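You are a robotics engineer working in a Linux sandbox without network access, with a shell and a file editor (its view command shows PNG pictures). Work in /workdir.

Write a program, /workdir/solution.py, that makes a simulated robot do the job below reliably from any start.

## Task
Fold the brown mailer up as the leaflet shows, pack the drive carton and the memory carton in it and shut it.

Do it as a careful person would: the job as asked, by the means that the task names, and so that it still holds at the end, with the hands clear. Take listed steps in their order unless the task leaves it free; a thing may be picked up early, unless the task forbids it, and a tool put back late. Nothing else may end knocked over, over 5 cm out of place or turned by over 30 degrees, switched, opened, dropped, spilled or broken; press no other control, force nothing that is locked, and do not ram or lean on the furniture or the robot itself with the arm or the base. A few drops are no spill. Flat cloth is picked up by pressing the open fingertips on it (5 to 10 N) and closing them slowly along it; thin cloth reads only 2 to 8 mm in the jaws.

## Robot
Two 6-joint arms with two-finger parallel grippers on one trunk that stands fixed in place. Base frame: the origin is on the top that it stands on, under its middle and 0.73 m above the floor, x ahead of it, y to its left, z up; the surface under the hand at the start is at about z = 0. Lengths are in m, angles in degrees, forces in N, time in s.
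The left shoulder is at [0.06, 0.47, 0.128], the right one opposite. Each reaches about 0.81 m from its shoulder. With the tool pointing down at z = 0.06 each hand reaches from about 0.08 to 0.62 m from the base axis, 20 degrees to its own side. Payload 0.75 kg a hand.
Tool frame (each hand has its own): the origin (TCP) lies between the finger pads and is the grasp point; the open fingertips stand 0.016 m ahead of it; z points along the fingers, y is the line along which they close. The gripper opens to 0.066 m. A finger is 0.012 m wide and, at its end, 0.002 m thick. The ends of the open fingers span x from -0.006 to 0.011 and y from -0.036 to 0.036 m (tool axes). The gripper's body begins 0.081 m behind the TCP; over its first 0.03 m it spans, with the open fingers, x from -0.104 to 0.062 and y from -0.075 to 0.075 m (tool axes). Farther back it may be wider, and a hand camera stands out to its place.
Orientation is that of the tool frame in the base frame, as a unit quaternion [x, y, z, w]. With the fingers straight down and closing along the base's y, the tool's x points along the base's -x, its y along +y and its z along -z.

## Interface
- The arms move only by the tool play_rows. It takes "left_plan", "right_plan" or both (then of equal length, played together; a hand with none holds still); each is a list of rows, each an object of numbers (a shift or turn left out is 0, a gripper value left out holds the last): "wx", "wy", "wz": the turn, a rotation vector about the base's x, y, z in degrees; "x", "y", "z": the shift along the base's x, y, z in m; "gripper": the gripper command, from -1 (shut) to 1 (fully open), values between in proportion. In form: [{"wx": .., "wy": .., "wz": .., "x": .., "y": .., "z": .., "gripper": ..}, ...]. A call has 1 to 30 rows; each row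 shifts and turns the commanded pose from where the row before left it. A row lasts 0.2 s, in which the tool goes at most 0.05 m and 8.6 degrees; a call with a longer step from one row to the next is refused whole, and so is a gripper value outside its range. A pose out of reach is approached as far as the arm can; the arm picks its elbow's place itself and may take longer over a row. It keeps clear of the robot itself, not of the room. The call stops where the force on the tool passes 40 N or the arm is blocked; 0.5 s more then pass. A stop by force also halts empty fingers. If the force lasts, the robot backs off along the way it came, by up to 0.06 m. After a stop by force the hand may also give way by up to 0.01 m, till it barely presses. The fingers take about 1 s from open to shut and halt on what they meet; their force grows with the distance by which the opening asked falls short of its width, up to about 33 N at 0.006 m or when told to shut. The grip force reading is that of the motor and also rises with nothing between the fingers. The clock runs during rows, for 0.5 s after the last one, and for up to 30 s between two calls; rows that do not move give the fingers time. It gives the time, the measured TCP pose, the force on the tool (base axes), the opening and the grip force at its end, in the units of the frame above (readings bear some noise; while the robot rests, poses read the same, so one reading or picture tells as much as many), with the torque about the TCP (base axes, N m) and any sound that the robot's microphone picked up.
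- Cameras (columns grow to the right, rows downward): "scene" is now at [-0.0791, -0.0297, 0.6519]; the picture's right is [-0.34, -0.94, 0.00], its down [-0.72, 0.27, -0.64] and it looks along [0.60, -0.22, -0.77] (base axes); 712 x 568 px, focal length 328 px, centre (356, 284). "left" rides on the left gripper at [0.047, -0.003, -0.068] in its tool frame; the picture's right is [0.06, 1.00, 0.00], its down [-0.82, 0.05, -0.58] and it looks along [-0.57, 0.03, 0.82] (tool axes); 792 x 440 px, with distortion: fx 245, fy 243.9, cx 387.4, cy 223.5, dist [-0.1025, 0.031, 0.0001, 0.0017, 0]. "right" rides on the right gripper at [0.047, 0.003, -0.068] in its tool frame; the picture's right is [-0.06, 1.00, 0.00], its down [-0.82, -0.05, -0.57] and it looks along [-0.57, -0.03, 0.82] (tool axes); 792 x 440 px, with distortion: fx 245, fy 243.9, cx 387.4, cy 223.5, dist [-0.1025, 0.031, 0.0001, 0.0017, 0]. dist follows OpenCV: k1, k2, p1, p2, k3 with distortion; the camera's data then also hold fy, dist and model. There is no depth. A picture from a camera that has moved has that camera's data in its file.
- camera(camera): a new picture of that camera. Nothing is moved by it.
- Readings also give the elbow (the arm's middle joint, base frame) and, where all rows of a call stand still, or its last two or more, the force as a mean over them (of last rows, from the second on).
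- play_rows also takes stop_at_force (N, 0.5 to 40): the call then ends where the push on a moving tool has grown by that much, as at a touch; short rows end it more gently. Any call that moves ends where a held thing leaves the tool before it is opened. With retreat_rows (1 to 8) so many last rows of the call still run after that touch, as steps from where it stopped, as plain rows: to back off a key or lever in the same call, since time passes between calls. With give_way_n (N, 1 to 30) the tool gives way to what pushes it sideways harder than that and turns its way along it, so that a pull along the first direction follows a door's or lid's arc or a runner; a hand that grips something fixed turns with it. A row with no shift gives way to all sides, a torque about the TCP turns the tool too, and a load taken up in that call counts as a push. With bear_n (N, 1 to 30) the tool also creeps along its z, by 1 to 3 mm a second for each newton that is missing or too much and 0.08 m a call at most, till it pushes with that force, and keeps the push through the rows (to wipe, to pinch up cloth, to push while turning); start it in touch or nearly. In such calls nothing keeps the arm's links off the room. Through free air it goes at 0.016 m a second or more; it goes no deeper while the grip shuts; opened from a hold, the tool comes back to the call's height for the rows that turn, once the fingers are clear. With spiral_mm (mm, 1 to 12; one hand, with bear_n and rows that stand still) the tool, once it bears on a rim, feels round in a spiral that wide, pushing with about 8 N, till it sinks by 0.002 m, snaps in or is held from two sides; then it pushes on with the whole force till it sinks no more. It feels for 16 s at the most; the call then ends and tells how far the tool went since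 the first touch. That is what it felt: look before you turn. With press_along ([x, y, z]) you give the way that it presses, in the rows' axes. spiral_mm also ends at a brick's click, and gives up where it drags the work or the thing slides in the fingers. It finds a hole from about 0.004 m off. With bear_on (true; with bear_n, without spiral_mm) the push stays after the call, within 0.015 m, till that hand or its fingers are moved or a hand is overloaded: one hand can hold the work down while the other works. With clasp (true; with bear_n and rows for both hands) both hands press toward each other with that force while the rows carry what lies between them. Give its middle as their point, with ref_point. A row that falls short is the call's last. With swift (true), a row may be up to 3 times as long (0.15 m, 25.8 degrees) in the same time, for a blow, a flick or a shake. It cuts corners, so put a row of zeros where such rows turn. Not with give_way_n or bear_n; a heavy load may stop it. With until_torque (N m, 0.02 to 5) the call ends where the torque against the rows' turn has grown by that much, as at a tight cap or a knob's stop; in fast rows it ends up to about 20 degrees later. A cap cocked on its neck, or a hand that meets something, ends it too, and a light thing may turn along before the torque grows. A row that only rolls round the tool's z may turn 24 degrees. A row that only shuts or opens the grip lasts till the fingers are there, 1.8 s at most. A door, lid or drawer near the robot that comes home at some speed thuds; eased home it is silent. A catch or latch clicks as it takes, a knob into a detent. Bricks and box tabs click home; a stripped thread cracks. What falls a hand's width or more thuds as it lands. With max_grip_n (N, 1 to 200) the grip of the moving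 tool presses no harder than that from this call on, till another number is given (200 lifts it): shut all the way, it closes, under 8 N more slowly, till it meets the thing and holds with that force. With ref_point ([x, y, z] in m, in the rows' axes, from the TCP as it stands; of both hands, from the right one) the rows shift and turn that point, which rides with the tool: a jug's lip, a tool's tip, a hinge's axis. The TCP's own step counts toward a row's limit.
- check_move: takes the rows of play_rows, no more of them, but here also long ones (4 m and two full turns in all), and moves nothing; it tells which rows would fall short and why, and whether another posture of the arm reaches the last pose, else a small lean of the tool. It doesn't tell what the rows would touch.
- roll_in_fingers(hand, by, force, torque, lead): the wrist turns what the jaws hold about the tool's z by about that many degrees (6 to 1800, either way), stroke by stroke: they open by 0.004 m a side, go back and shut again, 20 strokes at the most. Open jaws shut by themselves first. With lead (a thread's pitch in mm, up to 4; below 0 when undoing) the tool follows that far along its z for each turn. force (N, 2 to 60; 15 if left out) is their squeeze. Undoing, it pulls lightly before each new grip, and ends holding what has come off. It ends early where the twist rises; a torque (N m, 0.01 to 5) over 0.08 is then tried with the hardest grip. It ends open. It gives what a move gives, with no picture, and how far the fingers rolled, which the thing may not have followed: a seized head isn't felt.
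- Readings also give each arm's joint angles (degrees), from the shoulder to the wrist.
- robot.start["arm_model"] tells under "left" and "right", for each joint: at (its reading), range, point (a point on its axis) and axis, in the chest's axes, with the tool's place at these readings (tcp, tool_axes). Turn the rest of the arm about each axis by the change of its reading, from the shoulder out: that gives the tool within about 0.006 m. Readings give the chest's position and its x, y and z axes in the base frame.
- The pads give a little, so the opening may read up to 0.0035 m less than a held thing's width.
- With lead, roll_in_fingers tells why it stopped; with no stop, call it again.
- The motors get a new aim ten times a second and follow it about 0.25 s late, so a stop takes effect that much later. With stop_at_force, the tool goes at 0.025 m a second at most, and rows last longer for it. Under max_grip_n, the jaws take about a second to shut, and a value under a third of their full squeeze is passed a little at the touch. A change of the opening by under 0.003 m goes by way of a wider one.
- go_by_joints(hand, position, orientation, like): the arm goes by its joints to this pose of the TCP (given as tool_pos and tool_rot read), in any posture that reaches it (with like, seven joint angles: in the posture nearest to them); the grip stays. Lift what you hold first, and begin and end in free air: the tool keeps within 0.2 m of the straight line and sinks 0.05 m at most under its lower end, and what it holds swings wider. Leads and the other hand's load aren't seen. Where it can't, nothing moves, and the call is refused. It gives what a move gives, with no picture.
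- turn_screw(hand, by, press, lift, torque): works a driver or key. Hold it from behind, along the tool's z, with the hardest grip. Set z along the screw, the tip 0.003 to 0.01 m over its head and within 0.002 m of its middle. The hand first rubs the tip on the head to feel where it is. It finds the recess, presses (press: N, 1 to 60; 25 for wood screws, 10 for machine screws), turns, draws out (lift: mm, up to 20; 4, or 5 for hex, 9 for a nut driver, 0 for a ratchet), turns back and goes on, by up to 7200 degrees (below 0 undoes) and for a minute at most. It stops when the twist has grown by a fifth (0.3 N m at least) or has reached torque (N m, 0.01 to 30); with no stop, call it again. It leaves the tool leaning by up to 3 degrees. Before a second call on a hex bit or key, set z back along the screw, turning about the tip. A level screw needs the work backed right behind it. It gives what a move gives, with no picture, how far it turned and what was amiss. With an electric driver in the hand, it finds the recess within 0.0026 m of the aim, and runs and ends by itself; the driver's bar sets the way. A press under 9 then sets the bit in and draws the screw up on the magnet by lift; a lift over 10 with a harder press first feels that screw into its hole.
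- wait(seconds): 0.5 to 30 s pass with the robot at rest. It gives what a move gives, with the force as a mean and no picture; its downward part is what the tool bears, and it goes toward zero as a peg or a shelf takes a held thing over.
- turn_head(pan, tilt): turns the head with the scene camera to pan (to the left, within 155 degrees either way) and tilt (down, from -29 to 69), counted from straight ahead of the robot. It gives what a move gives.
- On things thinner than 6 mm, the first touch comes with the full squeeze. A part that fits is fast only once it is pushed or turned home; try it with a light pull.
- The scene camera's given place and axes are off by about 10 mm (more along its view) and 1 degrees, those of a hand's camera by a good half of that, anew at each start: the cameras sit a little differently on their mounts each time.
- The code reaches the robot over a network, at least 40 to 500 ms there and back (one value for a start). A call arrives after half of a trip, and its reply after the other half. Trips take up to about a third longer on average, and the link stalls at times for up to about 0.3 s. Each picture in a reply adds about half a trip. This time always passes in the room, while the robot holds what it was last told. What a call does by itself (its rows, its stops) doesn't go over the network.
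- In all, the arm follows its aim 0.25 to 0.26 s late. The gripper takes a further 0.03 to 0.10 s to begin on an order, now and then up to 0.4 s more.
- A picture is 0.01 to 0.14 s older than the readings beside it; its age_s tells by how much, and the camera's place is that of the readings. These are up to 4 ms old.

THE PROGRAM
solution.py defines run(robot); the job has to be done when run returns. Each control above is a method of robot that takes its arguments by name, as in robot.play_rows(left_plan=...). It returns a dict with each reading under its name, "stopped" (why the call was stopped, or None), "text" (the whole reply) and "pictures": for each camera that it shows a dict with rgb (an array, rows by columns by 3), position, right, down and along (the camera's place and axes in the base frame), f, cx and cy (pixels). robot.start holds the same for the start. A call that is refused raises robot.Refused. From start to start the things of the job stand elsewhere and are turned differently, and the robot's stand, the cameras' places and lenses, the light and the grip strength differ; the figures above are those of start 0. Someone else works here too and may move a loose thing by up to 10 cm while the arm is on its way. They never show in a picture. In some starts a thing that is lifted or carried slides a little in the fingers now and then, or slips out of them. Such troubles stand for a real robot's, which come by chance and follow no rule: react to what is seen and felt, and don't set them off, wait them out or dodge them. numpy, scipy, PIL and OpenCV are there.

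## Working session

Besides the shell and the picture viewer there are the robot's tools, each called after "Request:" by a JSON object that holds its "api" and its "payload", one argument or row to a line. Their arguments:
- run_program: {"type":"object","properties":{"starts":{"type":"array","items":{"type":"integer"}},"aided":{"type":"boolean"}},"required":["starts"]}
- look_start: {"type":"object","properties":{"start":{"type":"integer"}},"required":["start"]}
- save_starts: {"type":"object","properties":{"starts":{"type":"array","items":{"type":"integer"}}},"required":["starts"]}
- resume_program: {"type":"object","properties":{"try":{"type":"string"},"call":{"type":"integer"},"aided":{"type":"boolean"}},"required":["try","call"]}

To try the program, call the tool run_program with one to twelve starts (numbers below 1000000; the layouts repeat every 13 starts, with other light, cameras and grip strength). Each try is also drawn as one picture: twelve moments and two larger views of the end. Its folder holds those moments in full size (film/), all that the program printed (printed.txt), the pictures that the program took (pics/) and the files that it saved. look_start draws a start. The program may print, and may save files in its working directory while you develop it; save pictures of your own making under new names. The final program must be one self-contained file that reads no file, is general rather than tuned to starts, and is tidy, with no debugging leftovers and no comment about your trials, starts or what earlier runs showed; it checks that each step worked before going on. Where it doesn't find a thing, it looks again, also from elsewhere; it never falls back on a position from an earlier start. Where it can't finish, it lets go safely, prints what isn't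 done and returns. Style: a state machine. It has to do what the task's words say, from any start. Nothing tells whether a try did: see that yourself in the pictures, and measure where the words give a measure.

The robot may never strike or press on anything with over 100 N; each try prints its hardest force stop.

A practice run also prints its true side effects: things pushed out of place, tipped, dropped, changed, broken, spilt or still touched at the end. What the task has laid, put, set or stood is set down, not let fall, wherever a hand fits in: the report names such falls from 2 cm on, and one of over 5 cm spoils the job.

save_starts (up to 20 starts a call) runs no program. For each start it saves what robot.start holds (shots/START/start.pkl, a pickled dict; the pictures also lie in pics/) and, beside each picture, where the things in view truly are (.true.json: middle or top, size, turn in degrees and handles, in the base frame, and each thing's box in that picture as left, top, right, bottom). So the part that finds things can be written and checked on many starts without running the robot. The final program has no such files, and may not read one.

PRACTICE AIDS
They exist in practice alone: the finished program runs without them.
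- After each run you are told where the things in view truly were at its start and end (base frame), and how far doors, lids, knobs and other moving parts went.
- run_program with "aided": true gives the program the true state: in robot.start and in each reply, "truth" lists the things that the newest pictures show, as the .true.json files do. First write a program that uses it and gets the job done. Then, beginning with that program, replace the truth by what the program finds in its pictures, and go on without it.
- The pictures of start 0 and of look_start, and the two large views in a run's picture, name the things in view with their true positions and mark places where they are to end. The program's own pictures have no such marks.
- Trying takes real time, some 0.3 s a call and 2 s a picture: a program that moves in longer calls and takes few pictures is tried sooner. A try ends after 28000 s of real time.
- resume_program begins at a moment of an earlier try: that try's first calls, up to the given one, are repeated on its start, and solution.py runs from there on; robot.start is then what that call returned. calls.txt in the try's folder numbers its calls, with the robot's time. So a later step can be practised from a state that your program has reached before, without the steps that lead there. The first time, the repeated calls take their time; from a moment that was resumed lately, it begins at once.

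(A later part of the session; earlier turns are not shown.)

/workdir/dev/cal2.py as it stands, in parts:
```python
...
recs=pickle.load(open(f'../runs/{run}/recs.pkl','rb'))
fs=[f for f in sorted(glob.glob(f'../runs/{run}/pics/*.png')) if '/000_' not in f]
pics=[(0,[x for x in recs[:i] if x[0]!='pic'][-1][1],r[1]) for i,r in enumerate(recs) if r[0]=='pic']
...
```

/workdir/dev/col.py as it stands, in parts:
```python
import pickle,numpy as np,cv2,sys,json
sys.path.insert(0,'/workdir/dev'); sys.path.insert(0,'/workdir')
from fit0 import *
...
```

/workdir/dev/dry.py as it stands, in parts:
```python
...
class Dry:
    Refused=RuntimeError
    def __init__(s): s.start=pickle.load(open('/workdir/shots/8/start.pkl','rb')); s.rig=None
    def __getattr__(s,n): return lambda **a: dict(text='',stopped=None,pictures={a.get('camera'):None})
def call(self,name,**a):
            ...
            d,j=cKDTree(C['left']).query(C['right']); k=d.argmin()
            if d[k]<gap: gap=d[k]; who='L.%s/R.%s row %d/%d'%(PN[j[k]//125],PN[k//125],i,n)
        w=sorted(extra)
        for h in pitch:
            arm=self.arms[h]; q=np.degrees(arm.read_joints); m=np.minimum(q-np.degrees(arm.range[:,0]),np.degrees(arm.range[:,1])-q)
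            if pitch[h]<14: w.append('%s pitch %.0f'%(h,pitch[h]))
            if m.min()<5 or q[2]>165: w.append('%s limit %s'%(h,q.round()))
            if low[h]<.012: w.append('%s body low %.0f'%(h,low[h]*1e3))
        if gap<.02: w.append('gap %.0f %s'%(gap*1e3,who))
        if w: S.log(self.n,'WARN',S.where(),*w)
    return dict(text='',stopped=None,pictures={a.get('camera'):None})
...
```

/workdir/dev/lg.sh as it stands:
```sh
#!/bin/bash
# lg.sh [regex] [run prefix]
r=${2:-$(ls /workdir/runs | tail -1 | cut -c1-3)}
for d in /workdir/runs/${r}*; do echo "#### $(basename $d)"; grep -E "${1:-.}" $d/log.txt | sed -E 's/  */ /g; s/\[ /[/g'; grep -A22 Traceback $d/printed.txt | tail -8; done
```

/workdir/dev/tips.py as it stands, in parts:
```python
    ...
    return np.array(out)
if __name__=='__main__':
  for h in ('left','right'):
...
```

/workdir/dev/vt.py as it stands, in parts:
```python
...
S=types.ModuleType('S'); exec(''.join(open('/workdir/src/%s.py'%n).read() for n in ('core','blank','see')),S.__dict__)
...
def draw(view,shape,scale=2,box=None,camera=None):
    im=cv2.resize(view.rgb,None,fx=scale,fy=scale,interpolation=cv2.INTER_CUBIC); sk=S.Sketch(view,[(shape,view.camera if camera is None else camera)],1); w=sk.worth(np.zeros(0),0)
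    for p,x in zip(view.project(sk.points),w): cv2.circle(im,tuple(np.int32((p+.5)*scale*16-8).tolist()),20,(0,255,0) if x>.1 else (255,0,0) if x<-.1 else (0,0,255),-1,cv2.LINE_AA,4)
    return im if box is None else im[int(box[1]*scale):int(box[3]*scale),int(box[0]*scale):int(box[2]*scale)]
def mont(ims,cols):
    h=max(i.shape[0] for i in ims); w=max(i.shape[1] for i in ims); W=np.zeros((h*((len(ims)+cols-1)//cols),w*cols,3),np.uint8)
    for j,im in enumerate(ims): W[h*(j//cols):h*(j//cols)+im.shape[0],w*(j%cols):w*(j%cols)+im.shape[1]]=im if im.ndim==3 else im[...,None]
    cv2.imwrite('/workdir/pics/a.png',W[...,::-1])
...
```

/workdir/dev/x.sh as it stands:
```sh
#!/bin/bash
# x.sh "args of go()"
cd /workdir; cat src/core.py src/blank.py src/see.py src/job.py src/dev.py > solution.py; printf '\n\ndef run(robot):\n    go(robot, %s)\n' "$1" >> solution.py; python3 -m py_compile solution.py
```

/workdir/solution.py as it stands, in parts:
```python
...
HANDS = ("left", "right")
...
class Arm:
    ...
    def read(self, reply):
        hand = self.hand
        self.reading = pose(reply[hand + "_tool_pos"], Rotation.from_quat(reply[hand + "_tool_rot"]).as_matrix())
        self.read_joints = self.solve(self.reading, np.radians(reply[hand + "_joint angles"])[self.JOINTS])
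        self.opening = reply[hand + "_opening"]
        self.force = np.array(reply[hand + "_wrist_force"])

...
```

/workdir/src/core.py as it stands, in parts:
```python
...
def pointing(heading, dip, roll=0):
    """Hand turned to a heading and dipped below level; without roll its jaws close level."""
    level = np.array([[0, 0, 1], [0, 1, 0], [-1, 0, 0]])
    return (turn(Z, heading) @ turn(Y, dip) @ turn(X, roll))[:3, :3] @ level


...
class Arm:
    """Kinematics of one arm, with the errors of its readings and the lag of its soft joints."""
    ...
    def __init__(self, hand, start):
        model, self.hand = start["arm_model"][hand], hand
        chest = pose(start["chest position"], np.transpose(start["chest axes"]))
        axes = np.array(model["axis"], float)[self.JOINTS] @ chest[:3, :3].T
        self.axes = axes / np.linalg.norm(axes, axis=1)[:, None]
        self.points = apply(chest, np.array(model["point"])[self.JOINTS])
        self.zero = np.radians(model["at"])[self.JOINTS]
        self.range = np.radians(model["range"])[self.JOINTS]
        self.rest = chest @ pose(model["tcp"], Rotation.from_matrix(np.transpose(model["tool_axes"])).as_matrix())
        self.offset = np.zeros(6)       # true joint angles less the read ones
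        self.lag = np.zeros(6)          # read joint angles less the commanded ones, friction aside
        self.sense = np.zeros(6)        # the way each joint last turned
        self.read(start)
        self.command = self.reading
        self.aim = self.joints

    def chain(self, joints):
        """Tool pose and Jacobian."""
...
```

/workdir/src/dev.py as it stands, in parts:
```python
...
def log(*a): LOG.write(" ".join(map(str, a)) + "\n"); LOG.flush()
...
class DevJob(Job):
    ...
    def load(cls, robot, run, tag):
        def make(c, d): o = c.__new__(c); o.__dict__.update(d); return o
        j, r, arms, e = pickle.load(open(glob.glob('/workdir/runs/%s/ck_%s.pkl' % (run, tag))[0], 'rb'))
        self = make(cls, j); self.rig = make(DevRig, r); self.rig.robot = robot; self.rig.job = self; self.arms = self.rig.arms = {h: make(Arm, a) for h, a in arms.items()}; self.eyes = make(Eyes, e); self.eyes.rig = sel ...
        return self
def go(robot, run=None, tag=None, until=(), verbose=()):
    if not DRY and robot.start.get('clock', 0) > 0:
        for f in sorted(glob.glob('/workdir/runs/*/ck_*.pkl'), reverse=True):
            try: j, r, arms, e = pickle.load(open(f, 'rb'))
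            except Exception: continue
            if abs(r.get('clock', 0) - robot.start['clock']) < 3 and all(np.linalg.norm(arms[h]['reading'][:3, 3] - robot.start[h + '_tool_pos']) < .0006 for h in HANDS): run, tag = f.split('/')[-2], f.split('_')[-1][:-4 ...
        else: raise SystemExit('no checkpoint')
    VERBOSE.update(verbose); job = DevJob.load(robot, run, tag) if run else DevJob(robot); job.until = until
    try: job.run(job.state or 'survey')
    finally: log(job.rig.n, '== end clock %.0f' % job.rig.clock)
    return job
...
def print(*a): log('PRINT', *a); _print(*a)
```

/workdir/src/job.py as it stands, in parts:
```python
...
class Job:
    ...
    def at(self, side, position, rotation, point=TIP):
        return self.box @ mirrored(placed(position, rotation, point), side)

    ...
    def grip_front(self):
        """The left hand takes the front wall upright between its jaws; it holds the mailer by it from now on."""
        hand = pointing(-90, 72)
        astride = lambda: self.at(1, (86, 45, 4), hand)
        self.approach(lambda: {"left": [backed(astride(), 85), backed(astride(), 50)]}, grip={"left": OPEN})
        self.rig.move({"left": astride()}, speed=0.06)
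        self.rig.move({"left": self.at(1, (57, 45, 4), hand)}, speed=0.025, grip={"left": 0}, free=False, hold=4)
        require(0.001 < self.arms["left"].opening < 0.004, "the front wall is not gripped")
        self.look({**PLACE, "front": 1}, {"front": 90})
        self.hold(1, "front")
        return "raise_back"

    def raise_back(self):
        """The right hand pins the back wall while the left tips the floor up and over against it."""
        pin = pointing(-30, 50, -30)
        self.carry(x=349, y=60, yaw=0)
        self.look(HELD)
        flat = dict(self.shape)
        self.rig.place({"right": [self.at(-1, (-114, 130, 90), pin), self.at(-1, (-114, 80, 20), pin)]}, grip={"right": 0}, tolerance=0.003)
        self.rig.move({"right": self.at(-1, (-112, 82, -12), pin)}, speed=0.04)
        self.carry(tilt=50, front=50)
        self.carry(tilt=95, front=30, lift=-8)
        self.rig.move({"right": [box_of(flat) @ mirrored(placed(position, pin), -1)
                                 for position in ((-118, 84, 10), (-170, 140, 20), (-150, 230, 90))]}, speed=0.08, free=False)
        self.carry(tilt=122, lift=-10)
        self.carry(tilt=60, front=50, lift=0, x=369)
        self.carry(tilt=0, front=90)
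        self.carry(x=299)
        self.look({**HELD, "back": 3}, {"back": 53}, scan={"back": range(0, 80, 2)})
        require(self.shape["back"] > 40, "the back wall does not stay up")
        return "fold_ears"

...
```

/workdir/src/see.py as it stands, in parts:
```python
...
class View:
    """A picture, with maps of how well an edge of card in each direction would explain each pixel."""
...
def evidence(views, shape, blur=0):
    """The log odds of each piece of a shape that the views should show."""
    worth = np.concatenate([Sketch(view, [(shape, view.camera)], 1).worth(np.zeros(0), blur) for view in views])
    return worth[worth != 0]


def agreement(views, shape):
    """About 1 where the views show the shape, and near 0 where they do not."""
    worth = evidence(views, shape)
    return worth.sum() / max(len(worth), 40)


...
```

Request:
{"api": "resume_program", "payload": {
  "try": "076_start8",
  "call": 72,
  "aided": true
}}

```text
start 8: the program crashed; ended at 148 s after 0 calls; force stops 0; side effects: mailer is still touched; mailer front is still touched; picture: runs/079_start8/film.png
truly, at the start (base frame, m): brown mailer middle [0.331, 0.002, 0.002], turned 82.0 degrees; drive carton middle [0.315, -0.391, 0.013], turned 81.0 degrees; brown mailer inside top [0.327, 0.003, 0.003], turned 82.0 degrees; memory carton middle [0.216, -0.375, 0.013], turned 81.0 degrees; order tray middle [0.266, -0.383, 0.006], turned 81.0 degrees; brown mailer right inner wall middle [0.357, 0.2, 0.002], turned to 0.0 degrees (shut 90.0, open 0.0); brown mailer left inner wall middle [0.304, -0.195, 0.002], turned to 0.0 degrees (shut 90.0, open 0.0); brown mailer left wall top middle [0.309, -0.161, 0.002], turned to 0.0 degrees (shut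 90.0, open 0.0); brown mailer right wall top middle [0.353, 0.166, 0.002], turned to 0.0 degrees (shut 90.0, open 0.0); brown mailer left outer wall middle [0.313, -0.127, 0.002], turned to -0.0 degrees (shut 90.0, open 0.0); brown mailer right outer wall middle [0.348, 0.131, 0.002], turned to -0.0 degrees (shut 90.0, open 0.0); brown mailer left front ear middle [0.403, -0.13, 0.002], turned to -0.0 degrees (shut 90.0, open 0.0); brown mailer right front ear middle [0.435, 0.11, 0.002], turned to -0.0 degrees (shut 90.0, open 0.0); brown mailer right back ear middle [0.259, 0.134, 0.002], turned to 0.0 degrees (shut 90.0, open 0.0); brown mailer left back ear middle [0.226, -0.106, 0.002], turned to 0.0 degrees (shut 90.0, open 0.0)
truly, at the end (base frame, m): brown mailer middle [0.263, 0.058, 0.002], turned 102.0 degrees; drive carton middle [0.315, -0.391, 0.013], turned 81.0 degrees; brown mailer inside top [0.259, 0.058, 0.003], turned 102.0 degrees; memory carton middle [0.216, -0.375, 0.013], turned 81.0 degrees; brown mailer front wall middle [0.321, 0.071, 0.033], turned to 88.7 degrees (shut 90.0, open 0.0); brown mailer right front ear middle [0.279, 0.178, 0.032], turned to 44.0 degrees (shut 90.0, open 0.0); brown mailer right outer wall middle [0.235, 0.185, 0.002], turned to 0.0 degrees (shut 90.0, open 0.0); brown mailer right wall top middle [0.227, 0.219, 0.002], turned to 0.0 degrees (shut 90.0, open 0.0); brown mailer left inner wall middle [0.306, -0.136, 0.002], turned to -0.0 degrees (shut 90.0, open 0.0); brown mailer left wall top middle [0.299, -0.103, 0.002], turned to -0.0 degrees (shut 90.0, open 0.0); brown mailer back wall middle [0.174, 0.039, 0.002], turned to -0.0 degrees (shut 90.0, open 0.0); brown mailer left outer wall middle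 [0.291, -0.069, 0.002], turned to 0.0 degrees (shut 90.0, open 0.0); brown mailer right inner wall middle [0.22, 0.253, 0.002], turned to 0.0 degrees (shut 90.0, open 0.0); brown mailer left back ear middle [0.202, -0.079, 0.002], turned to 0.0 degrees (shut 90.0, open 0.0); brown mailer right back ear middle [0.15, 0.157, 0.002], turned to 0.1 degrees (shut 90.0, open 0.0); brown mailer left front ear middle [0.347, -0.047, 0.032], turned to 0.0 degrees (shut 90.0, open 0.0)
truly, parts that move: brown mailer right inner wall turns from 90 (shut) to 0 (open) degrees: 0 at the start, 0 to 0 on the way, 0 at the end; brown mailer left inner wall turns from 90 (shut) to 0 (open) degrees: 0 at the start, 0 to 0 on the way, -0 at the end; brown mailer left wall top turns from 90 (shut) to 0 (open) degrees: 0 at the start, 0 to 0 on the way, -0 at the end; brown mailer right wall top turns from 90 (shut) to 0 (open) degrees: 0 at the start, 0 to 0 on the way, 0 at the end; brown mailer left outer wall turns from 90 (shut) to 0 (open) degrees: -0 at the start, -0 to -0 on the way, 0 at the end; brown mailer right outer wall turns from 90 (shut) to 0 (open) degrees: -0 at the start, -0 to -0 on the way, 0 at the end; brown mailer left front ear turns from 90 (shut) to 0 (open) degrees: -0 at the start, -0 to -0 on the way, 0 at the end; brown mailer right front ear turns from 90 (shut) to 0 (open) degrees: -0 at the start, -0 to 44 on the way, 44 at the end
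no checkpoint
```

```bash
cd /workdir; dev/lg.sh
```

```text
#### 079_start8
```

```bash
cd /workdir; python3 - <<'E'
s=open('src/dev.py').read()
a=s.index("        for f in sorted(glob.glob('/workdir/runs/*/ck_"); b=s.index("    VERBOSE.update")
s=s[:a]+"""        def off(f):
            j, r, arms, e = pickle.load(open(f, 'rb'))
            return abs(r.get('clock', 0) - robot.start['clock']) / 3 + sum(np.linalg.norm(arms[h]['reading'][:3, 3] - robot.start[h + '_tool_pos']) for h in HANDS) * 1e3
        f = min(sorted(glob.glob('/workdir/runs/%s*/ck_*.pkl' % (run or '')), reverse=True), key=off); run, tag = f.split('/')[-2], f.split('_')[-1][:-4]; log('resumed', run, tag, 'off %.1f' % off(f))
"""+s[b:]
open('src/dev.py','w').write(s)
E
dev/x.sh "verbose=('raise_back','lay_back','raise_side','roll_inner'), until=('hand_over',)"; sed -i 's/require(self.shape\["back"\] > 40, "the back wall/require(self.shape["back"] > 30, "the back wall/' solution.py
```

```text
(no output)
```

Request:
{"api": "resume_program", "payload": {
  "try": "076_start8",
  "call": 72,
  "aided": true
}}

```text
start 8: the program ran to its end; ended at 286 s after 89 calls; force stops 6, the hardest at 40 N; side effects: mailer front is still touched; picture: runs/080_start8/film.png
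truly, at the start (base frame, m): brown mailer middle [0.331, 0.002, 0.002], turned 82.0 degrees; drive carton middle [0.315, -0.391, 0.013], turned 81.0 degrees; brown mailer inside top [0.327, 0.003, 0.003], turned 82.0 degrees; memory carton middle [0.216, -0.375, 0.013], turned 81.0 degrees; order tray middle [0.266, -0.383, 0.006], turned 81.0 degrees; brown mailer right inner wall middle [0.357, 0.2, 0.002], turned to 0.0 degrees (shut 90.0, open 0.0); brown mailer left inner wall middle [0.304, -0.195, 0.002], turned to 0.0 degrees (shut 90.0, open 0.0); brown mailer left wall top middle [0.309, -0.161, 0.002], turned to 0.0 degrees (shut 90.0, open 0.0); brown mailer right wall top middle [0.353, 0.166, 0.002], turned to 0.0 degrees (shut 90.0, open 0.0); brown mailer left outer wall middle [0.313, -0.127, 0.002], turned to -0.0 degrees (shut 90.0, open 0.0); brown mailer right outer wall middle [0.348, 0.131, 0.002], turned to -0.0 degrees (shut 90.0, open 0.0); brown mailer left front ear middle [0.403, -0.13, 0.002], turned to -0.0 degrees (shut 90.0, open 0.0); brown mailer right front ear middle [0.435, 0.11, 0.002], turned to -0.0 degrees (shut 90.0, open 0.0); brown mailer right back ear middle [0.259, 0.134, 0.002], turned to 0.0 degrees (shut 90.0, open 0.0); brown mailer left back ear middle [0.226, -0.106, 0.002], turned to 0.0 degrees (shut 90.0, open 0.0)
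truly, at the end (base frame, m): brown mailer middle [0.43, 0.149, 0.065], turned 98.0 degrees; drive carton middle [0.315, -0.391, 0.013], turned 81.0 degrees; brown mailer inside top [0.429, 0.148, 0.061], turned 98.0 degrees; memory carton middle [0.216, -0.375, 0.013], turned 81.0 degrees; brown mailer front wall middle [0.4, 0.146, 0.124], turned to 91.0 degrees (shut 90.0, open 0.0); brown mailer left inner wall middle [0.373, -0.009, 0.07], turned to 8.1 degrees (shut 90.0, open 0.0); brown mailer left lid wing middle [0.326, 0.02, 0.007], turned to 1.2 degrees (shut 90.0, open 0.0); brown mailer right front ear middle [0.385, 0.258, 0.103], turned to 43.8 degrees (shut 90.0, open 0.0); brown mailer left wall top middle [0.407, -0.002, 0.069], turned to 36.5 degrees (shut 90.0, open 0.0); brown mailer right outer wall middle [0.411, 0.277, 0.062], turned to 1.0 degrees (shut 90.0, open 0.0); brown mailer left outer wall middle [0.427, 0.025, 0.068], turned to 42.2 degrees (shut 90.0, open 0.0); brown mailer left back ear middle [0.413, 0.046, 0.033], turned to 82.9 degrees (shut 90.0, open 0.0); brown mailer back wall middle [0.398, 0.143, 0.005], turned to 87.2 degrees (shut 90.0, open 0.0); brown mailer left front ear middle [0.416, 0.05, 0.1], turned to 87.1 degrees (shut 90.0, open 0.0); brown mailer right wall top middle [0.405, 0.312, 0.061], turned to -0.0 degrees (shut 90.0, open 0.0); brown mailer right back ear middle [0.382, 0.263, 0.003], turned to 1.4 degrees (shut 90.0, open 0.0)
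truly, parts that move: brown mailer right inner wall turns from 90 (shut) to 0 (open) degrees: 0 at the start, 0 to 0 on the way, 0 at the end; brown mailer left inner wall turns from 90 (shut) to 0 (open) degrees: 0 at the start, 0 to 15.5 on the way, 8.1 at the end; brown mailer left wall top turns from 90 (shut) to 0 (open) degrees: 0 at the start, -0.1 to 66.5 on the way, 36.5 at the end; brown mailer right wall top turns from 90 (shut) to 0 (open) degrees: 0 at the start, 0 to 0 on the way, -0 at the end; brown mailer left outer wall turns from 90 (shut) to 0 (open) degrees: -0 at the start, -0.4 to 90.3 on the way, 42.2 at the end; brown mailer right outer wall turns from 90 (shut) to 0 (open) degrees: -0 at the start, -0 to 1 on the way, 1 at the end; brown mailer left front ear turns from 90 (shut) to 0 (open) degrees: -0 at the start, -5.9 to 157.3 on the way, 87.1 at the end; brown mailer right front ear turns from 90 (shut) to 0 (open) degrees: -0 at the start, -0 to 44 on the way, 43.8 at the end
```

```bash
cd /workdir; dev/lg.sh
```

```text
#### 080_start8
resumed 076_start8 72 off 2.5
72 == raise_back clock 148
73 mv raise_back+3 L[157 14 9] e[-1 0 2] F[-11 13 2] o2.0/31
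74 true (356 60 y0.6 t2 l0 r-0) F=87 B=2
75 look raise_back+4 fit 1.21 (348 62 y0.8 t2 l1 r-0) err [1 1 0] [0 0 0]
76 mv raise_back+6 R[-114 -77 21] e[0 3 1] F[-2 -14 4] o0.1
77 true (357 60 y0.6 t2 l0 r-0)
78 mv raise_back+7 R[-111 -77 8] e[1 5 20] F[-6 -3 26] o0.1
79 true (359 63 y0.6 t2 l0 r-0)
80 mv raise_back+8 L[26 50 92] e[6 7 -1] F[16 -7 1] o2.0/31
81 true (356 67 y1.7 t45 l7 r-0) F=56 B=40 Lid=6
82 mv raise_back+9 L[30 50 85] e[10 3 0] F[8 -5 -5] o2.0/31
83 true (357 66 y1.7 t92 l1 r-0) F=35 B=92 Lid=1 r.fe=-6
84 mv raise_back+10 R[35 -231 84] e[0 -2 0] F[-3 14 -1] o0.1
85 true (312 61 y0.6 t73 l4 r-0) F=53 B=70 r.fe=-1
86 mv raise_back+12 L[59 42 52] e[21 -4 -8] F[19 0 -8] o1.9/31
87 true (258 57 y-0.6 t70 l0 r-0) F=85
88 mv raise_back+13 L[-6 45 -120] e[4 -1 0] F[3 11 10] o1.9/31
89 true (367 62 y0.0 t56 l7 r2) F=55 B=53
90 mv raise_back+14 L[8 45 -94] e[4 -1 4] F[-5 9 12] o1.9/31
91 true (375 61 y0.0 t2 l1 r1) F=88 B=38
92 mv raise_back+15 L[-12 49 6] e[-1 3 0] F[13 -12 -2] o1.9/31
93 true (306 64 y0.6 t0 l0 r-0)
94 look raise_back+16 fit 1.17 (298 66 y0.5 t1 l0 r-0) err [0 0 0] [0 -1 0] B=38/40
94 == fold_ears clock 177
97 mv fold_ears+16 R[82 -127 39] e[2 1 2] F[-8 -6 -3] o0.1
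98 mv fold_ears+18 R[33 -65 40] e[-4 0 1] F[-13 -13 2] o0.1
99 mv fold_ears+19 R[22 -172 50] e[-3 -2 0] F[12 10 -7] o0.1
101 look fold_ears+20 fit 1.19 (297 66 y0.5 t1 l-1 r0) err [0 0 -1] [0 -1 1] r.fe=79/81
102 mv fold_ears+16 R[-104 -128 8] e[-3 0 0] F[-14 -26 9] o0.1
104 mv fold_ears+18 R[-75 -66 41] e[-2 -2 -2] F[3 4 4] o0.1
105 mv fold_ears+19 R[-27 -171 49] e[-2 -1 -1] F[11 9 -7] o0.1
107 look fold_ears+20 fit 1.21 (297 68 y-0.2 t1 l-1 r-0) err [1 0 -1] [0 0 0] B=29/28 r.be=76/74
108 mv fold_ears+22 R[42 -250 120] e[2 0 0] F[-1 -2 -11] o0.1
108 == lay_back clock 212
109 mv lay_back+3 L[109 36 101] e[-1 -3 -2] F[10 -13 -2] o2.0/32
110 true (403 60 y-1.1 t54 l3 r-0) F=72 B=53
111 mv lay_back+4 L[45 38 58] e[11 -8 10] F[12 -2 6] o2.6/31
112 true (407 51 y-2.9 t84 l-0 r-0) F=92 B=84
113 look lay_back+7 fit 1.21 (399 55 y-2.3 t84 l0 r0) err [0 1 -1] [1 0 0]
114 mv lay_back+11 L[58 42 17] e[14 -8 5] F[0 -11 -5] o1.8/31
115 true (406 51 y-2.9 t89 l1 r-0) B=90
116 look lay_back+12 fit 1.15 (399 55 y-2.3 t88 l-1 r-0) err [-1 1 -2] [1 1 0]
116 == raise_side clock 221
118 mv raise_side+9 R[35 -199 -27] e[0 1 -2] F[-1 -6 10] o0.1
119 true (407 52 y-2.9 t90 l1 r-0)
120 mv raise_side+12 R[34 -199 -6] e[-3 -1 -2] F[0 11 -16] o0.1
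121 true (407 52 y-2.9 t90 l1 r-0)
122 mv raise_side+12 R[33 -196 26] e[-4 -2 -4] F[1 11 -16] o0.1
123 true (406 50 y-3.4 t90 l1 r-0) r.S=11 r.top=7 r.in=6
124 mv raise_side+12 R[35 -181 57] e[-2 -3 -4] F[0 9 -15] o0.1
125 true (398 47 y-7.5 t88 l1 r-0) B=88 r.S=21 r.top=11 r.in=8
126 mv raise_side+12 R[34 -152 77] e[-3 -2 -4] F[-1 10 -13] o0.1
127 true (394 45 y-9.8 t87 l1 r-1) F=92 r.fe=88 r.be=82 r.S=41 r.top=4 r.in=2
128 mv raise_side+12 R[36 -108 83] e[-1 -1 -3] F[1 -12 8] o0.1
129 true (394 45 y-9.8 t87 l1 r-0) r.be=88 r.S=80 r.top=1
130 mv raise_side+13 R[33 -174 70] e[-2 1 0] F[-3 12 -10] o0.1
131 true (394 47 y-9.7 t87 l1 r-0) r.be=82 r.S=39
132 look raise_side+14 fit 1.14 (386 49 y-9.3 t86 l-0 r0) err [-1 -1 -1] [1 1 0] r.S=39/39
132 == roll_inner clock 236
134 mv roll_inner+6 R[-5 -193 43] e[-1 -1 1] F[4 5 0] o49.2
135 true (395 46 y-9.7 t88 l-0 r-0) r.be=85 r.S=52
136 mv roll_inner+9 R[-2 -121 63] e[2 0 0] F[6 -13 -2] o49.0
137 true (395 46 y-9.7 t88 l-0 r-0) r.be=90 r.S=90
138 look roll_inner+10 fit 1.15 (386 50 y-9.2 t86 l-0 r1) err [1 0 0] [1 2 -1] F=92/87
139 mv roll_inner+11 R[-5 -75 63] e[-1 2 4] F[5 -16 0] o50.3
140 true (400 48 y-12.1 t89 l1 r-0) r.top=66 r.in=15
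141 look roll_inner+12 fit 1.16 (390 51 y-11.4 t88 l-0 r0) err [0 0 0] [1 1 0]
142 mv roll_inner+13 R[-13 -75 56] e[-1 6 26] F[7 -32 13] o36.1
143 true (414 62 y-9.2 t89 l-0 r-0) r.top=64
144 look roll_inner+14 fit 1.14 (403 64 y-8.9 t87 l-0 r-0) err [1 0 1] [0 2 0] r.top=64/78 r.in=16/38
145 !! roll_inner+15 stopped in row 4 (right hand): the force on the tool passed its limit at 40 N []
146 !! roll_inner+15 stopped in row 7 (right hand): the force on the tool passed its limit at 40 N []
147 !! roll_inner+15 stopped in row 11 (right hand): the force on the tool passed its limit at 40 N []
147 mv roll_inner+15 R[-18 -79 41] e[0 0 0] F[-1 13 1] o27.0
148 true (459 113 y0.6 t89 l2 r-0) r.be=88 r.S=73 r.top=43 r.in=10
149 mv roll_inner+16 R[-19 -95 26] e[-1 0 -6] F[-7 12 9] o10.9/0
150 true (468 127 y3.4 t88 l2 r-0) r.be=86 r.S=59 r.top=41
151 look roll_inner+17 fit 1.02 (460 133 y2.0 t88 l-1 r-1) err [-2 7 -1] [-1 0 1] r.S=59/93 r.top=41/78 r.in=9/100
152 mv seat_tabs+3 R[-23 -147 101] e[0 -3 -6] F[-6 19 8] o0.0
153 true (469 126 y2.9 t89 l2 r-0) r.S=57 r.top=39
154 mv seat_tabs+4 R[-22 -147 101] e[1 -3 -6] F[-6 17 9] o0.0
155 true (469 126 y2.9 t89 l3 r-0)
156 !! seat_tabs+6 stopped in row 4 (right hand): the force on the tool passed its limit at 40 N []
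157 !! seat_tabs+6 stopped in row 7 (right hand): the force on the tool passed its limit at 40 N []
158 !! seat_tabs+6 stopped in row 14 (right hand): the force on the tool passed its limit at 40 N []
158 mv seat_tabs+6 R[-18 -158 74] e[0 0 0] F[0 17 -4] o0.0
159 true (485 153 y8.0 t87 l5 r-2) B=86 r.be=82 r.S=47 r.top=36
160 mv seat_tabs+8 R[-21 -160 78] e[1 -13 -23] F[-6 21 -6] o20.1
161 true (487 157 y8.6 t89 l5 r-1) B=87 r.S=42
161 == until hand_over
161 == end clock 286
```

```bash
cd /workdir; python3 dev/m.py - 3 1.6 s-15:190,130,500,400 s-13:190,130,500,400 s-11:190,130,500,400 s-9:190,130,500,400 s-8:190,130,500,400 s-7:190,130,500,400
```

```text
(1488, 864)
```

View /workdir/pics/a.png

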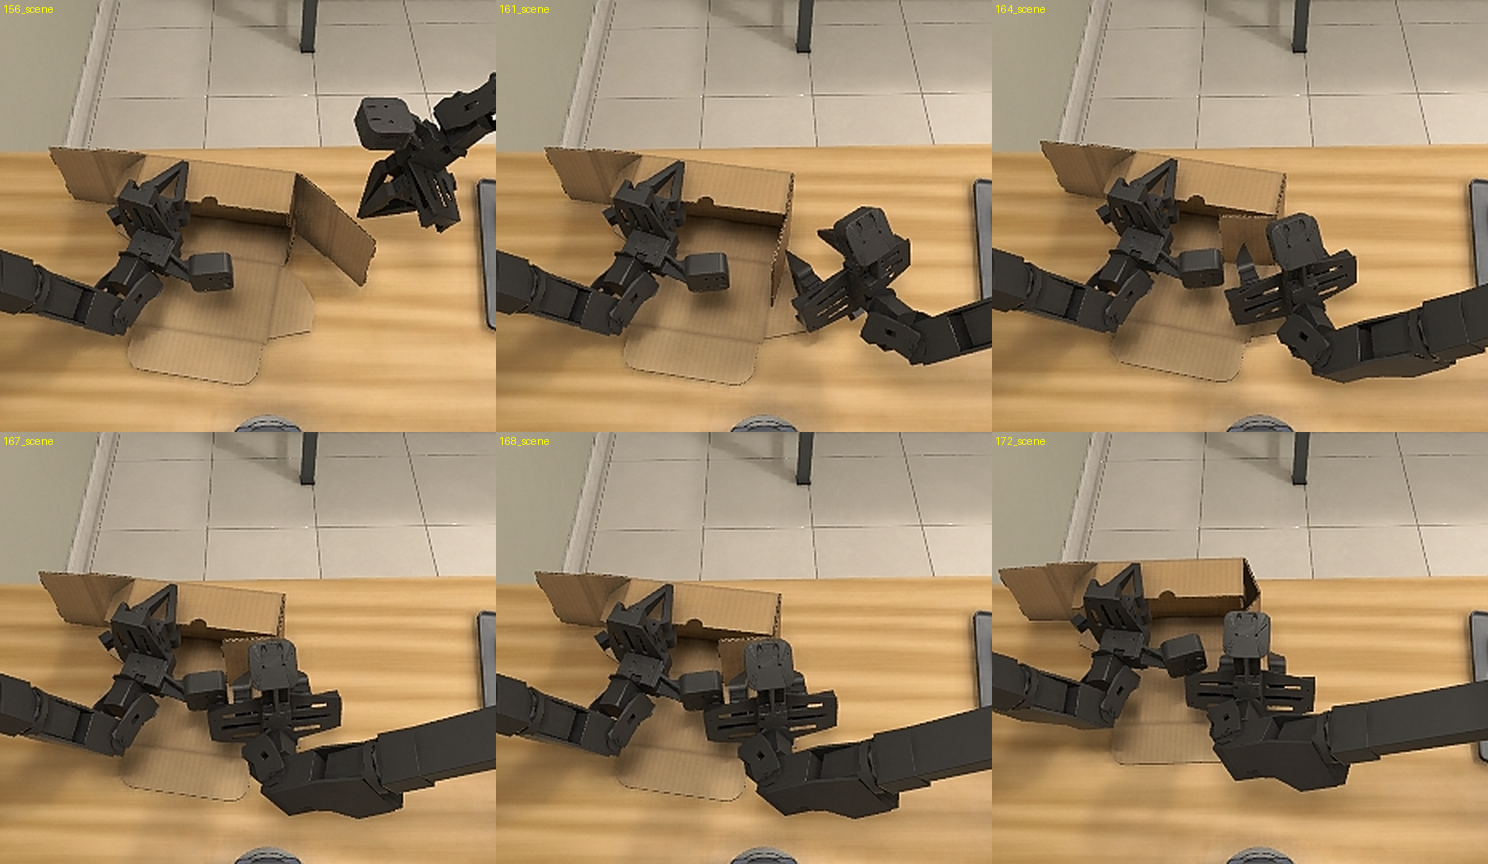

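```bash
cd /workdir; python3 - <<'E'
import pickle
s=pickle.load(open('shots/8/start.pkl','rb')); print(s['arm_model']['left']['range'], s['arm_model']['left']['point'], s['arm_model']['left']['tcp'], s['arm_model']['left']['at'])
s=open('src/job.py').read()
s=s.replace("hand = pointing(-90, 72)","hand = pointing(-90, 82, 180)")
open('src/job.py','w').write(s)
E
dev/x.sh "until=('set_down',)"; python3 dev/dry.py v | grep -E 'grip_front|raise_back|lay_back|WARN|hand_over' | sed -E 's/  */ /g; s/\[ /[/g; s/e\[[^]]*\] F\[[^]]*\]//g'; ls runs/076_start8/pics | grep png | tr '\n' ' '
```

```text
[[-175.0, 175.0], [-104.0, 70.0], [0.0, 0.0], [2.0, 178.0], [-175.0, 175.0], [-105.0, 126.0], [-175.0, 175.0]] [[0.06, 0.47, -0.048], [0.06, 0.47, 0.0], [0.06, 0.47, 0.0], [0.099, 0.4699, 0.3034], [0.2987, 0.4695, 0.3134], [0.3986, 0.4692, 0.3183], [0.3973, 0.4694, 0.2136]] [0.3963, 0.4696, 0.1186] [0.13, -3.91, 0.0, 91.05, -0.1, 93.54, 0.14]
12 WARN align+16 left pitch 13
30 == grip_front clock 0
31 mv grip_front+4 L[86 52 54]  o66.0 [50 14 104 4 55 152]
32 mv grip_front+5 L[86 45 4]  o66.0 [50 20 106 5 47 152]
33 mv grip_front+6 L[57 45 4]  o0.0 [54 18 109 4 46 156]
33 == raise_back clock 0
34 mv raise_back+3 L[156 0 4]  o0.0 [44 32 84 7 58 130]
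35 mv raise_back+6 R[-114 -80 20]  o0.0 [81 21 111 -59 36 127]
36 WARN raise_back+7 right body low 10
36 mv raise_back+7 R[-112 -82 -12]  o0.0 [81 25 113 -66 33 135]
37 mv raise_back+8 L[14 45 94]  o0.0 [51 16 92 -3 59 142]
38 WARN raise_back+9 left limit [74. 4. 114. -41. 51. 175.]
38 mv raise_back+9 L[17 45 83]  o0.0 [74 4 114 -41 51 175]
39 mv raise_back+10 R[37 -230 84]  o0.0 [85 -13 139 -53 41 122]
40 WARN raise_back+12 left limit [94. 13. 123. -73. 67. 175.]
40 mv raise_back+12 L[34 46 60]  o0.0 [94 13 123 -73 67 175]
41 mv raise_back+13 L[-11 45 -118]  o0.0 [55 12 98 -16 52 151]
42 mv raise_back+14 L[1 45 -98]  o0.0 [42 35 79 7 61 129]
43 mv raise_back+15 L[-13 45 4]  o0.0 [48 26 94 7 54 135]
50 == lay_back clock 0
51 mv lay_back+3 L[106 45 102]  o0.0 [57 14 102 -38 42 167]
52 WARN lay_back+4 left limit [76. 28. 122. -110. 79. 175.]
52 mv lay_back+4 L[31 47 44]  o0.0 [76 28 122 -110 79 175]
63 WARN roll_inner+13 gap 15 L.rail/R.rail row 5/6
64 WARN roll_inner+15 gap 2 L.rail/R.rail row 3/5
65 WARN roll_inner+16 gap 2 L.rail/R.rail row 2/8
66 WARN seat_tabs+3 gap 7 L.rail/R.rail row 0/5
67 WARN seat_tabs+4 gap 7 L.rail/R.rail row 0/5
68 WARN seat_tabs+6 gap 2 L.rail/R.rail row 1/10
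69 WARN seat_tabs+8 gap 3 L.rail/R.rail row 1/6
69 == hand_over clock 0
70 WARN hand_over+2 gap 4 L.rail/R.rail row 1/2
70 mv hand_over+2 R[-10 -95 14]  o24.0 [77 33 96 -72 62 121]
71 WARN hand_over+3 gap 4 L.rail/R.rail row 0/5
71 mv hand_over+3 R[-10 -95 14]  o0.0 [77 33 96 -72 62 121]
72 WARN hand_over+5 left limit [76. 28. 122. -110. 79. 175.] gap 4 L.rail/R.rail row 0/3
72 mv hand_over+5 L[40 47 4]  o40.0 [76 28 122 -110 79 175]
73 WARN hand_over+6 left limit [89. 26. 127. -98. 86. 175.] gap 6 L.rail/R.rail row 0/5
73 mv hand_over+6 L[40 58 83]  o40.0 [89 26 127 -98 86 175]
74 mv hand_over+7 L[90 200 110]  o0.0 [53 -35 140 -12 41 20]
75 mv hand_over+10 R[-48 -115 63]  o0.0 [50 46 62 23 92 47]
76 WARN fold_ears+16 l.rail/l.w
77 WARN fold_ears+18 l.cam/l.w l.rail/l.w
82 == lay_back clock 0
83 mv lay_back+6 R[22 -95 47]  o0.0 [77 29 101 -69 60 120]
84 mv lay_back+11 R[-15 -95 22]  o0.0 [78 28 102 -68 61 121]
92 WARN roll_inner+6 left pitch 10
93 WARN roll_inner+9 left limit [66. 5. 155. -153. 50. 170.]
100 WARN seat_tabs+6 gap 11 L.rail/R.rail row 7/10
101 WARN seat_tabs+8 gap 19 L.rail/R.rail row 0/6
000_left.png 000_right.png 000_scene.png 003_scene.png 006_left.png 007_right.png 009_left.png 010_right.png 013_left.png 014_right.png 017_left.png 018_right.png 021_left.png 022_right.png 024_left.png 025_right.png 028_scene.png 031_scene.png 036_scene.png 038_scene.png 043_scene.png 048_scene.png 054_scene.png 055_left.png 058_scene.png 064_scene.png 065_left.png 081_scene.png 084_scene.png 087_scene.png 089_scene.png 103_scene.png 
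```

```bash
cd /workdir; python3 - <<'E'
s=open('src/job.py').read()
s=s.replace("hand = pointing(-90, 82, 180)","hand = pointing(-90, 58)").replace("self.at(1, (86, 45, 4), hand)","self.at(1, (86, 42, 20), hand)").replace("self.at(1, (57, 45, 4), hand)","self.at(1, (57, 42, 20), hand)")
open('src/job.py','w').write(s)
s=open('dev/dry.py').read()
s=s.replace("if gap<.02:","if gap<float(os.environ.get('GAP',.02)):")
open('dev/dry.py','w').write(s)
E
dev/x.sh "until=('set_down',)"; GAP=.05 python3 dev/dry.py v | grep -E 'grip_front|raise_back|lay_back|WARN|hand_over' | sed -E 's/  */ /g; s/\[ /[/g; s/e\[[^]]*\] F\[[^]]*\]//g'
cat > dev/lk.py <<'E'
"""replays a look offline: lk.py run_dir call"""
import sys; sys.path.insert(0,'/workdir/dev')
from vt import *
def get(run,n):
    d=pickle.load(open(glob.glob('/workdir/runs/%s*/look_%03d.pkl'%(run,n))[0],'rb')); R=glob.glob('/workdir/runs/%s*'%run)[0]
    cams=[int(l.split()[0]) for l in open(R+'/calls.txt') if 'camera' in l]; fs=sorted(f for f in glob.glob(R+'/pics/*.png') if '/000_' not in f)
    if 'cameras' in d: fs=fs[len(fs)-len(cams):] if len(fs)>len(cams) else fs
    k=len(d.get('cameras',[])) or 1+len(d['hands']); ck=sorted(glob.glob(R+'/ck_*.pkl'),key=lambda f:int(f.split('_')[-1][:-4])); n0=int(ck[0].split('_')[-1][:-4]); cams=[c for c in cams if c>n0]
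    i=cams.index(n); fs=fs[len(fs)-len(cams):]; views=[S.View(load(f)) for f in fs[i-k+1:i+1]]
    for j,v in enumerate(views):
        if 'cameras' in d: v.camera=d['cameras'][j]
        elif j==0: v.camera=v.given@d['errors']['scene']
        else:
            h=d['hands'][j-1]; a=S.Arm.__new__(S.Arm); a.__dict__.update(pickle.load(open(ck[-1],'rb'))[2][h]); v.camera=a.chain(d['joints'][h]+a.offset)[0]@d['mounts'][h]@d['errors'][h]
    return d,views
if __name__=='__main__':
    d,views=get(sys.argv[1],int(sys.argv[2])); T={**d['shape'],**{k:v for k,v in d['true'].items() if k in S.CREASES}}
    print(d['where'],'fit',S.agreement(views,d['shape']),'true',S.agreement(views,T))
    for name,angles in (d['scan'] or {}).items():
        for v in views: print(name,[(a,int(S.evidence([v],{**d['shape'],name:a},2).sum())) for a in angles])
    mont([draw(v,s,1.2) for s in (d['shape'],T) for v in views],len(views))
E
python3 dev/lk.py 076_start8 46
```

```text
10 WARN align+13 gap 28 L.d405/R.d405 row 9/10
11 WARN align+15 gap 28 L.d405/R.d405 row 3/4
12 WARN align+16 left pitch 13 gap 22 L.d405/R.d405 row 4/14
13 WARN align+17 gap 28 L.d405/R.d405 row 0/3
14 WARN lift_ear+5 gap 33 L.d405/R.d405 row 0/12
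25 WARN raise_front+15 gap 43 L.rail/R.rail row 21/25
26 WARN raise_front+16 gap 44 L.rail/R.rail row 0/7
27 WARN raise_front+17 gap 48 L.rail/R.rail row 0/3
30 == grip_front clock 0
31 mv grip_front+4 L[86 68 62]  o66.0 [42 2 124 35 30 -60]
32 WARN grip_front+5 l.cam/l.fe
32 mv grip_front+5 L[86 42 20]  o66.0 [45 11 122 42 24 -66]
33 WARN grip_front+6 l.cam/l.fe
33 mv grip_front+6 L[57 42 20]  o0.0 [49 9 125 40 21 -61]
33 == raise_back clock 0
34 mv raise_back+3 L[155 -3 20]  o0.0 [37 25 99 39 42 -80]
35 mv raise_back+6 R[-114 -80 20]  o0.0 [81 21 111 -59 36 127]
36 WARN raise_back+7 right body low 10
36 mv raise_back+7 R[-112 -82 -12]  o0.0 [81 25 113 -66 33 135]
37 mv raise_back+8 L[12 42 110]  o0.0 [44 8 107 27 39 -66]
38 mv raise_back+9 L[21 42 98]  o0.0 [68 -7 129 -47 21 7]
39 mv raise_back+10 R[37 -230 84]  o0.0 [85 -13 139 -53 41 122]
40 mv raise_back+12 L[45 42 73]  o0.0 [93 3 140 -101 52 65]
41 mv raise_back+13 L[4 42 -122]  o0.0 [47 4 112 18 29 -61]
42 mv raise_back+14 L[15 42 -90]  o0.0 [35 28 94 38 45 -80]
43 mv raise_back+15 L[-13 42 20]  o0.0 [41 20 109 42 37 -80]
50 == lay_back clock 0
51 WARN lay_back+3 left pitch 12
51 mv lay_back+3 L[97 42 115]  o0.0 [48 5 116 -6 12 -47]
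52 WARN lay_back+4 left pitch 8
52 mv lay_back+4 L[27 42 60]  o0.0 [69 22 137 -141 74 77]
62 WARN roll_inner+11 gap 34 L.d405/R.rail row 9/10
63 WARN roll_inner+13 gap 25 L.d405/R.rail row 5/6
64 WARN roll_inner+15 gap 22 L.d405/R.rail row 0/5
65 WARN roll_inner+16 gap 21 L.d405/R.rail row 7/8
66 WARN seat_tabs+3 gap 21 L.d405/R.rail row 0/5
67 WARN seat_tabs+4 gap 21 L.d405/R.rail row 0/5
68 WARN seat_tabs+6 gap 3 L.d405/R.wrist row 7/10
69 WARN seat_tabs+8 gap 15 L.d405/R.wrist row 0/6
69 == hand_over clock 0
70 WARN hand_over+2 gap 27 L.d405/R.rail row 0/2
70 mv hand_over+2 R[-10 -95 14]  o24.0 [77 33 96 -72 62 121]
71 WARN hand_over+3 gap 36 L.d405/R.rail row 0/5
71 mv hand_over+3 R[-10 -95 14]  o0.0 [77 33 96 -72 62 121]
72 WARN hand_over+5 gap 36 L.d405/R.rail row 0/3
72 mv hand_over+5 L[43 42 20]  o40.0 [69 22 137 -141 74 77]
73 mv hand_over+6 L[43 84 88]  o40.0 [82 18 149 -129 82 80]
74 mv hand_over+7 L[90 200 110]  o0.0 [53 -35 140 -12 41 20]
75 mv hand_over+10 R[-48 -115 63]  o0.0 [50 46 62 23 92 47]
76 WARN fold_ears+16 l.rail/l.w
77 WARN fold_ears+18 l.cam/l.w l.rail/l.w
82 == lay_back clock 0
83 mv lay_back+6 R[22 -95 47]  o0.0 [77 29 101 -69 60 120]
84 mv lay_back+11 R[-15 -95 22]  o0.0 [78 28 102 -68 61 121]
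92 WARN roll_inner+6 left pitch 10
93 WARN roll_inner+9 left limit [66. 5. 155. -153. 50. 170.]
95 WARN roll_inner+13 gap 47 L.rail/R.rail row 5/6
96 WARN roll_inner+15 gap 33 L.rail/R.rail row 4/5
97 WARN roll_inner+16 gap 34 L.rail/R.rail row 0/8
98 WARN seat_tabs+3 gap 39 L.rail/R.rail row 0/5
99 WARN seat_tabs+4 gap 39 L.rail/R.rail row 0/5
100 WARN seat_tabs+6 gap 11 L.rail/R.rail row 7/10
101 WARN seat_tabs+8 gap 19 L.rail/R.rail row 0/6
lift_ear+19 fit 1.0232713 true 1.0439829
('front ear', 1) [(0, 306), (3, 306), (6, 306), (9, 307), (12, 307), (15, 307), (18, 306), (21, 306), (24, 306), (27, 306), (30, 305), (33, 304), (36, 303), (39, 302), (42, 301), (45, 301), (48, 300)]
('front ear', 1) [(0, 122), (3, 122), (6, 121), (9, 120), (12, 122), (15, 121), (18, 122), (21, 122), (24, 123), (27, 119), (30, 116), (33, 115), (36, 111), (39, 109), (42, 111), (45, 113), (48, 116)]
```

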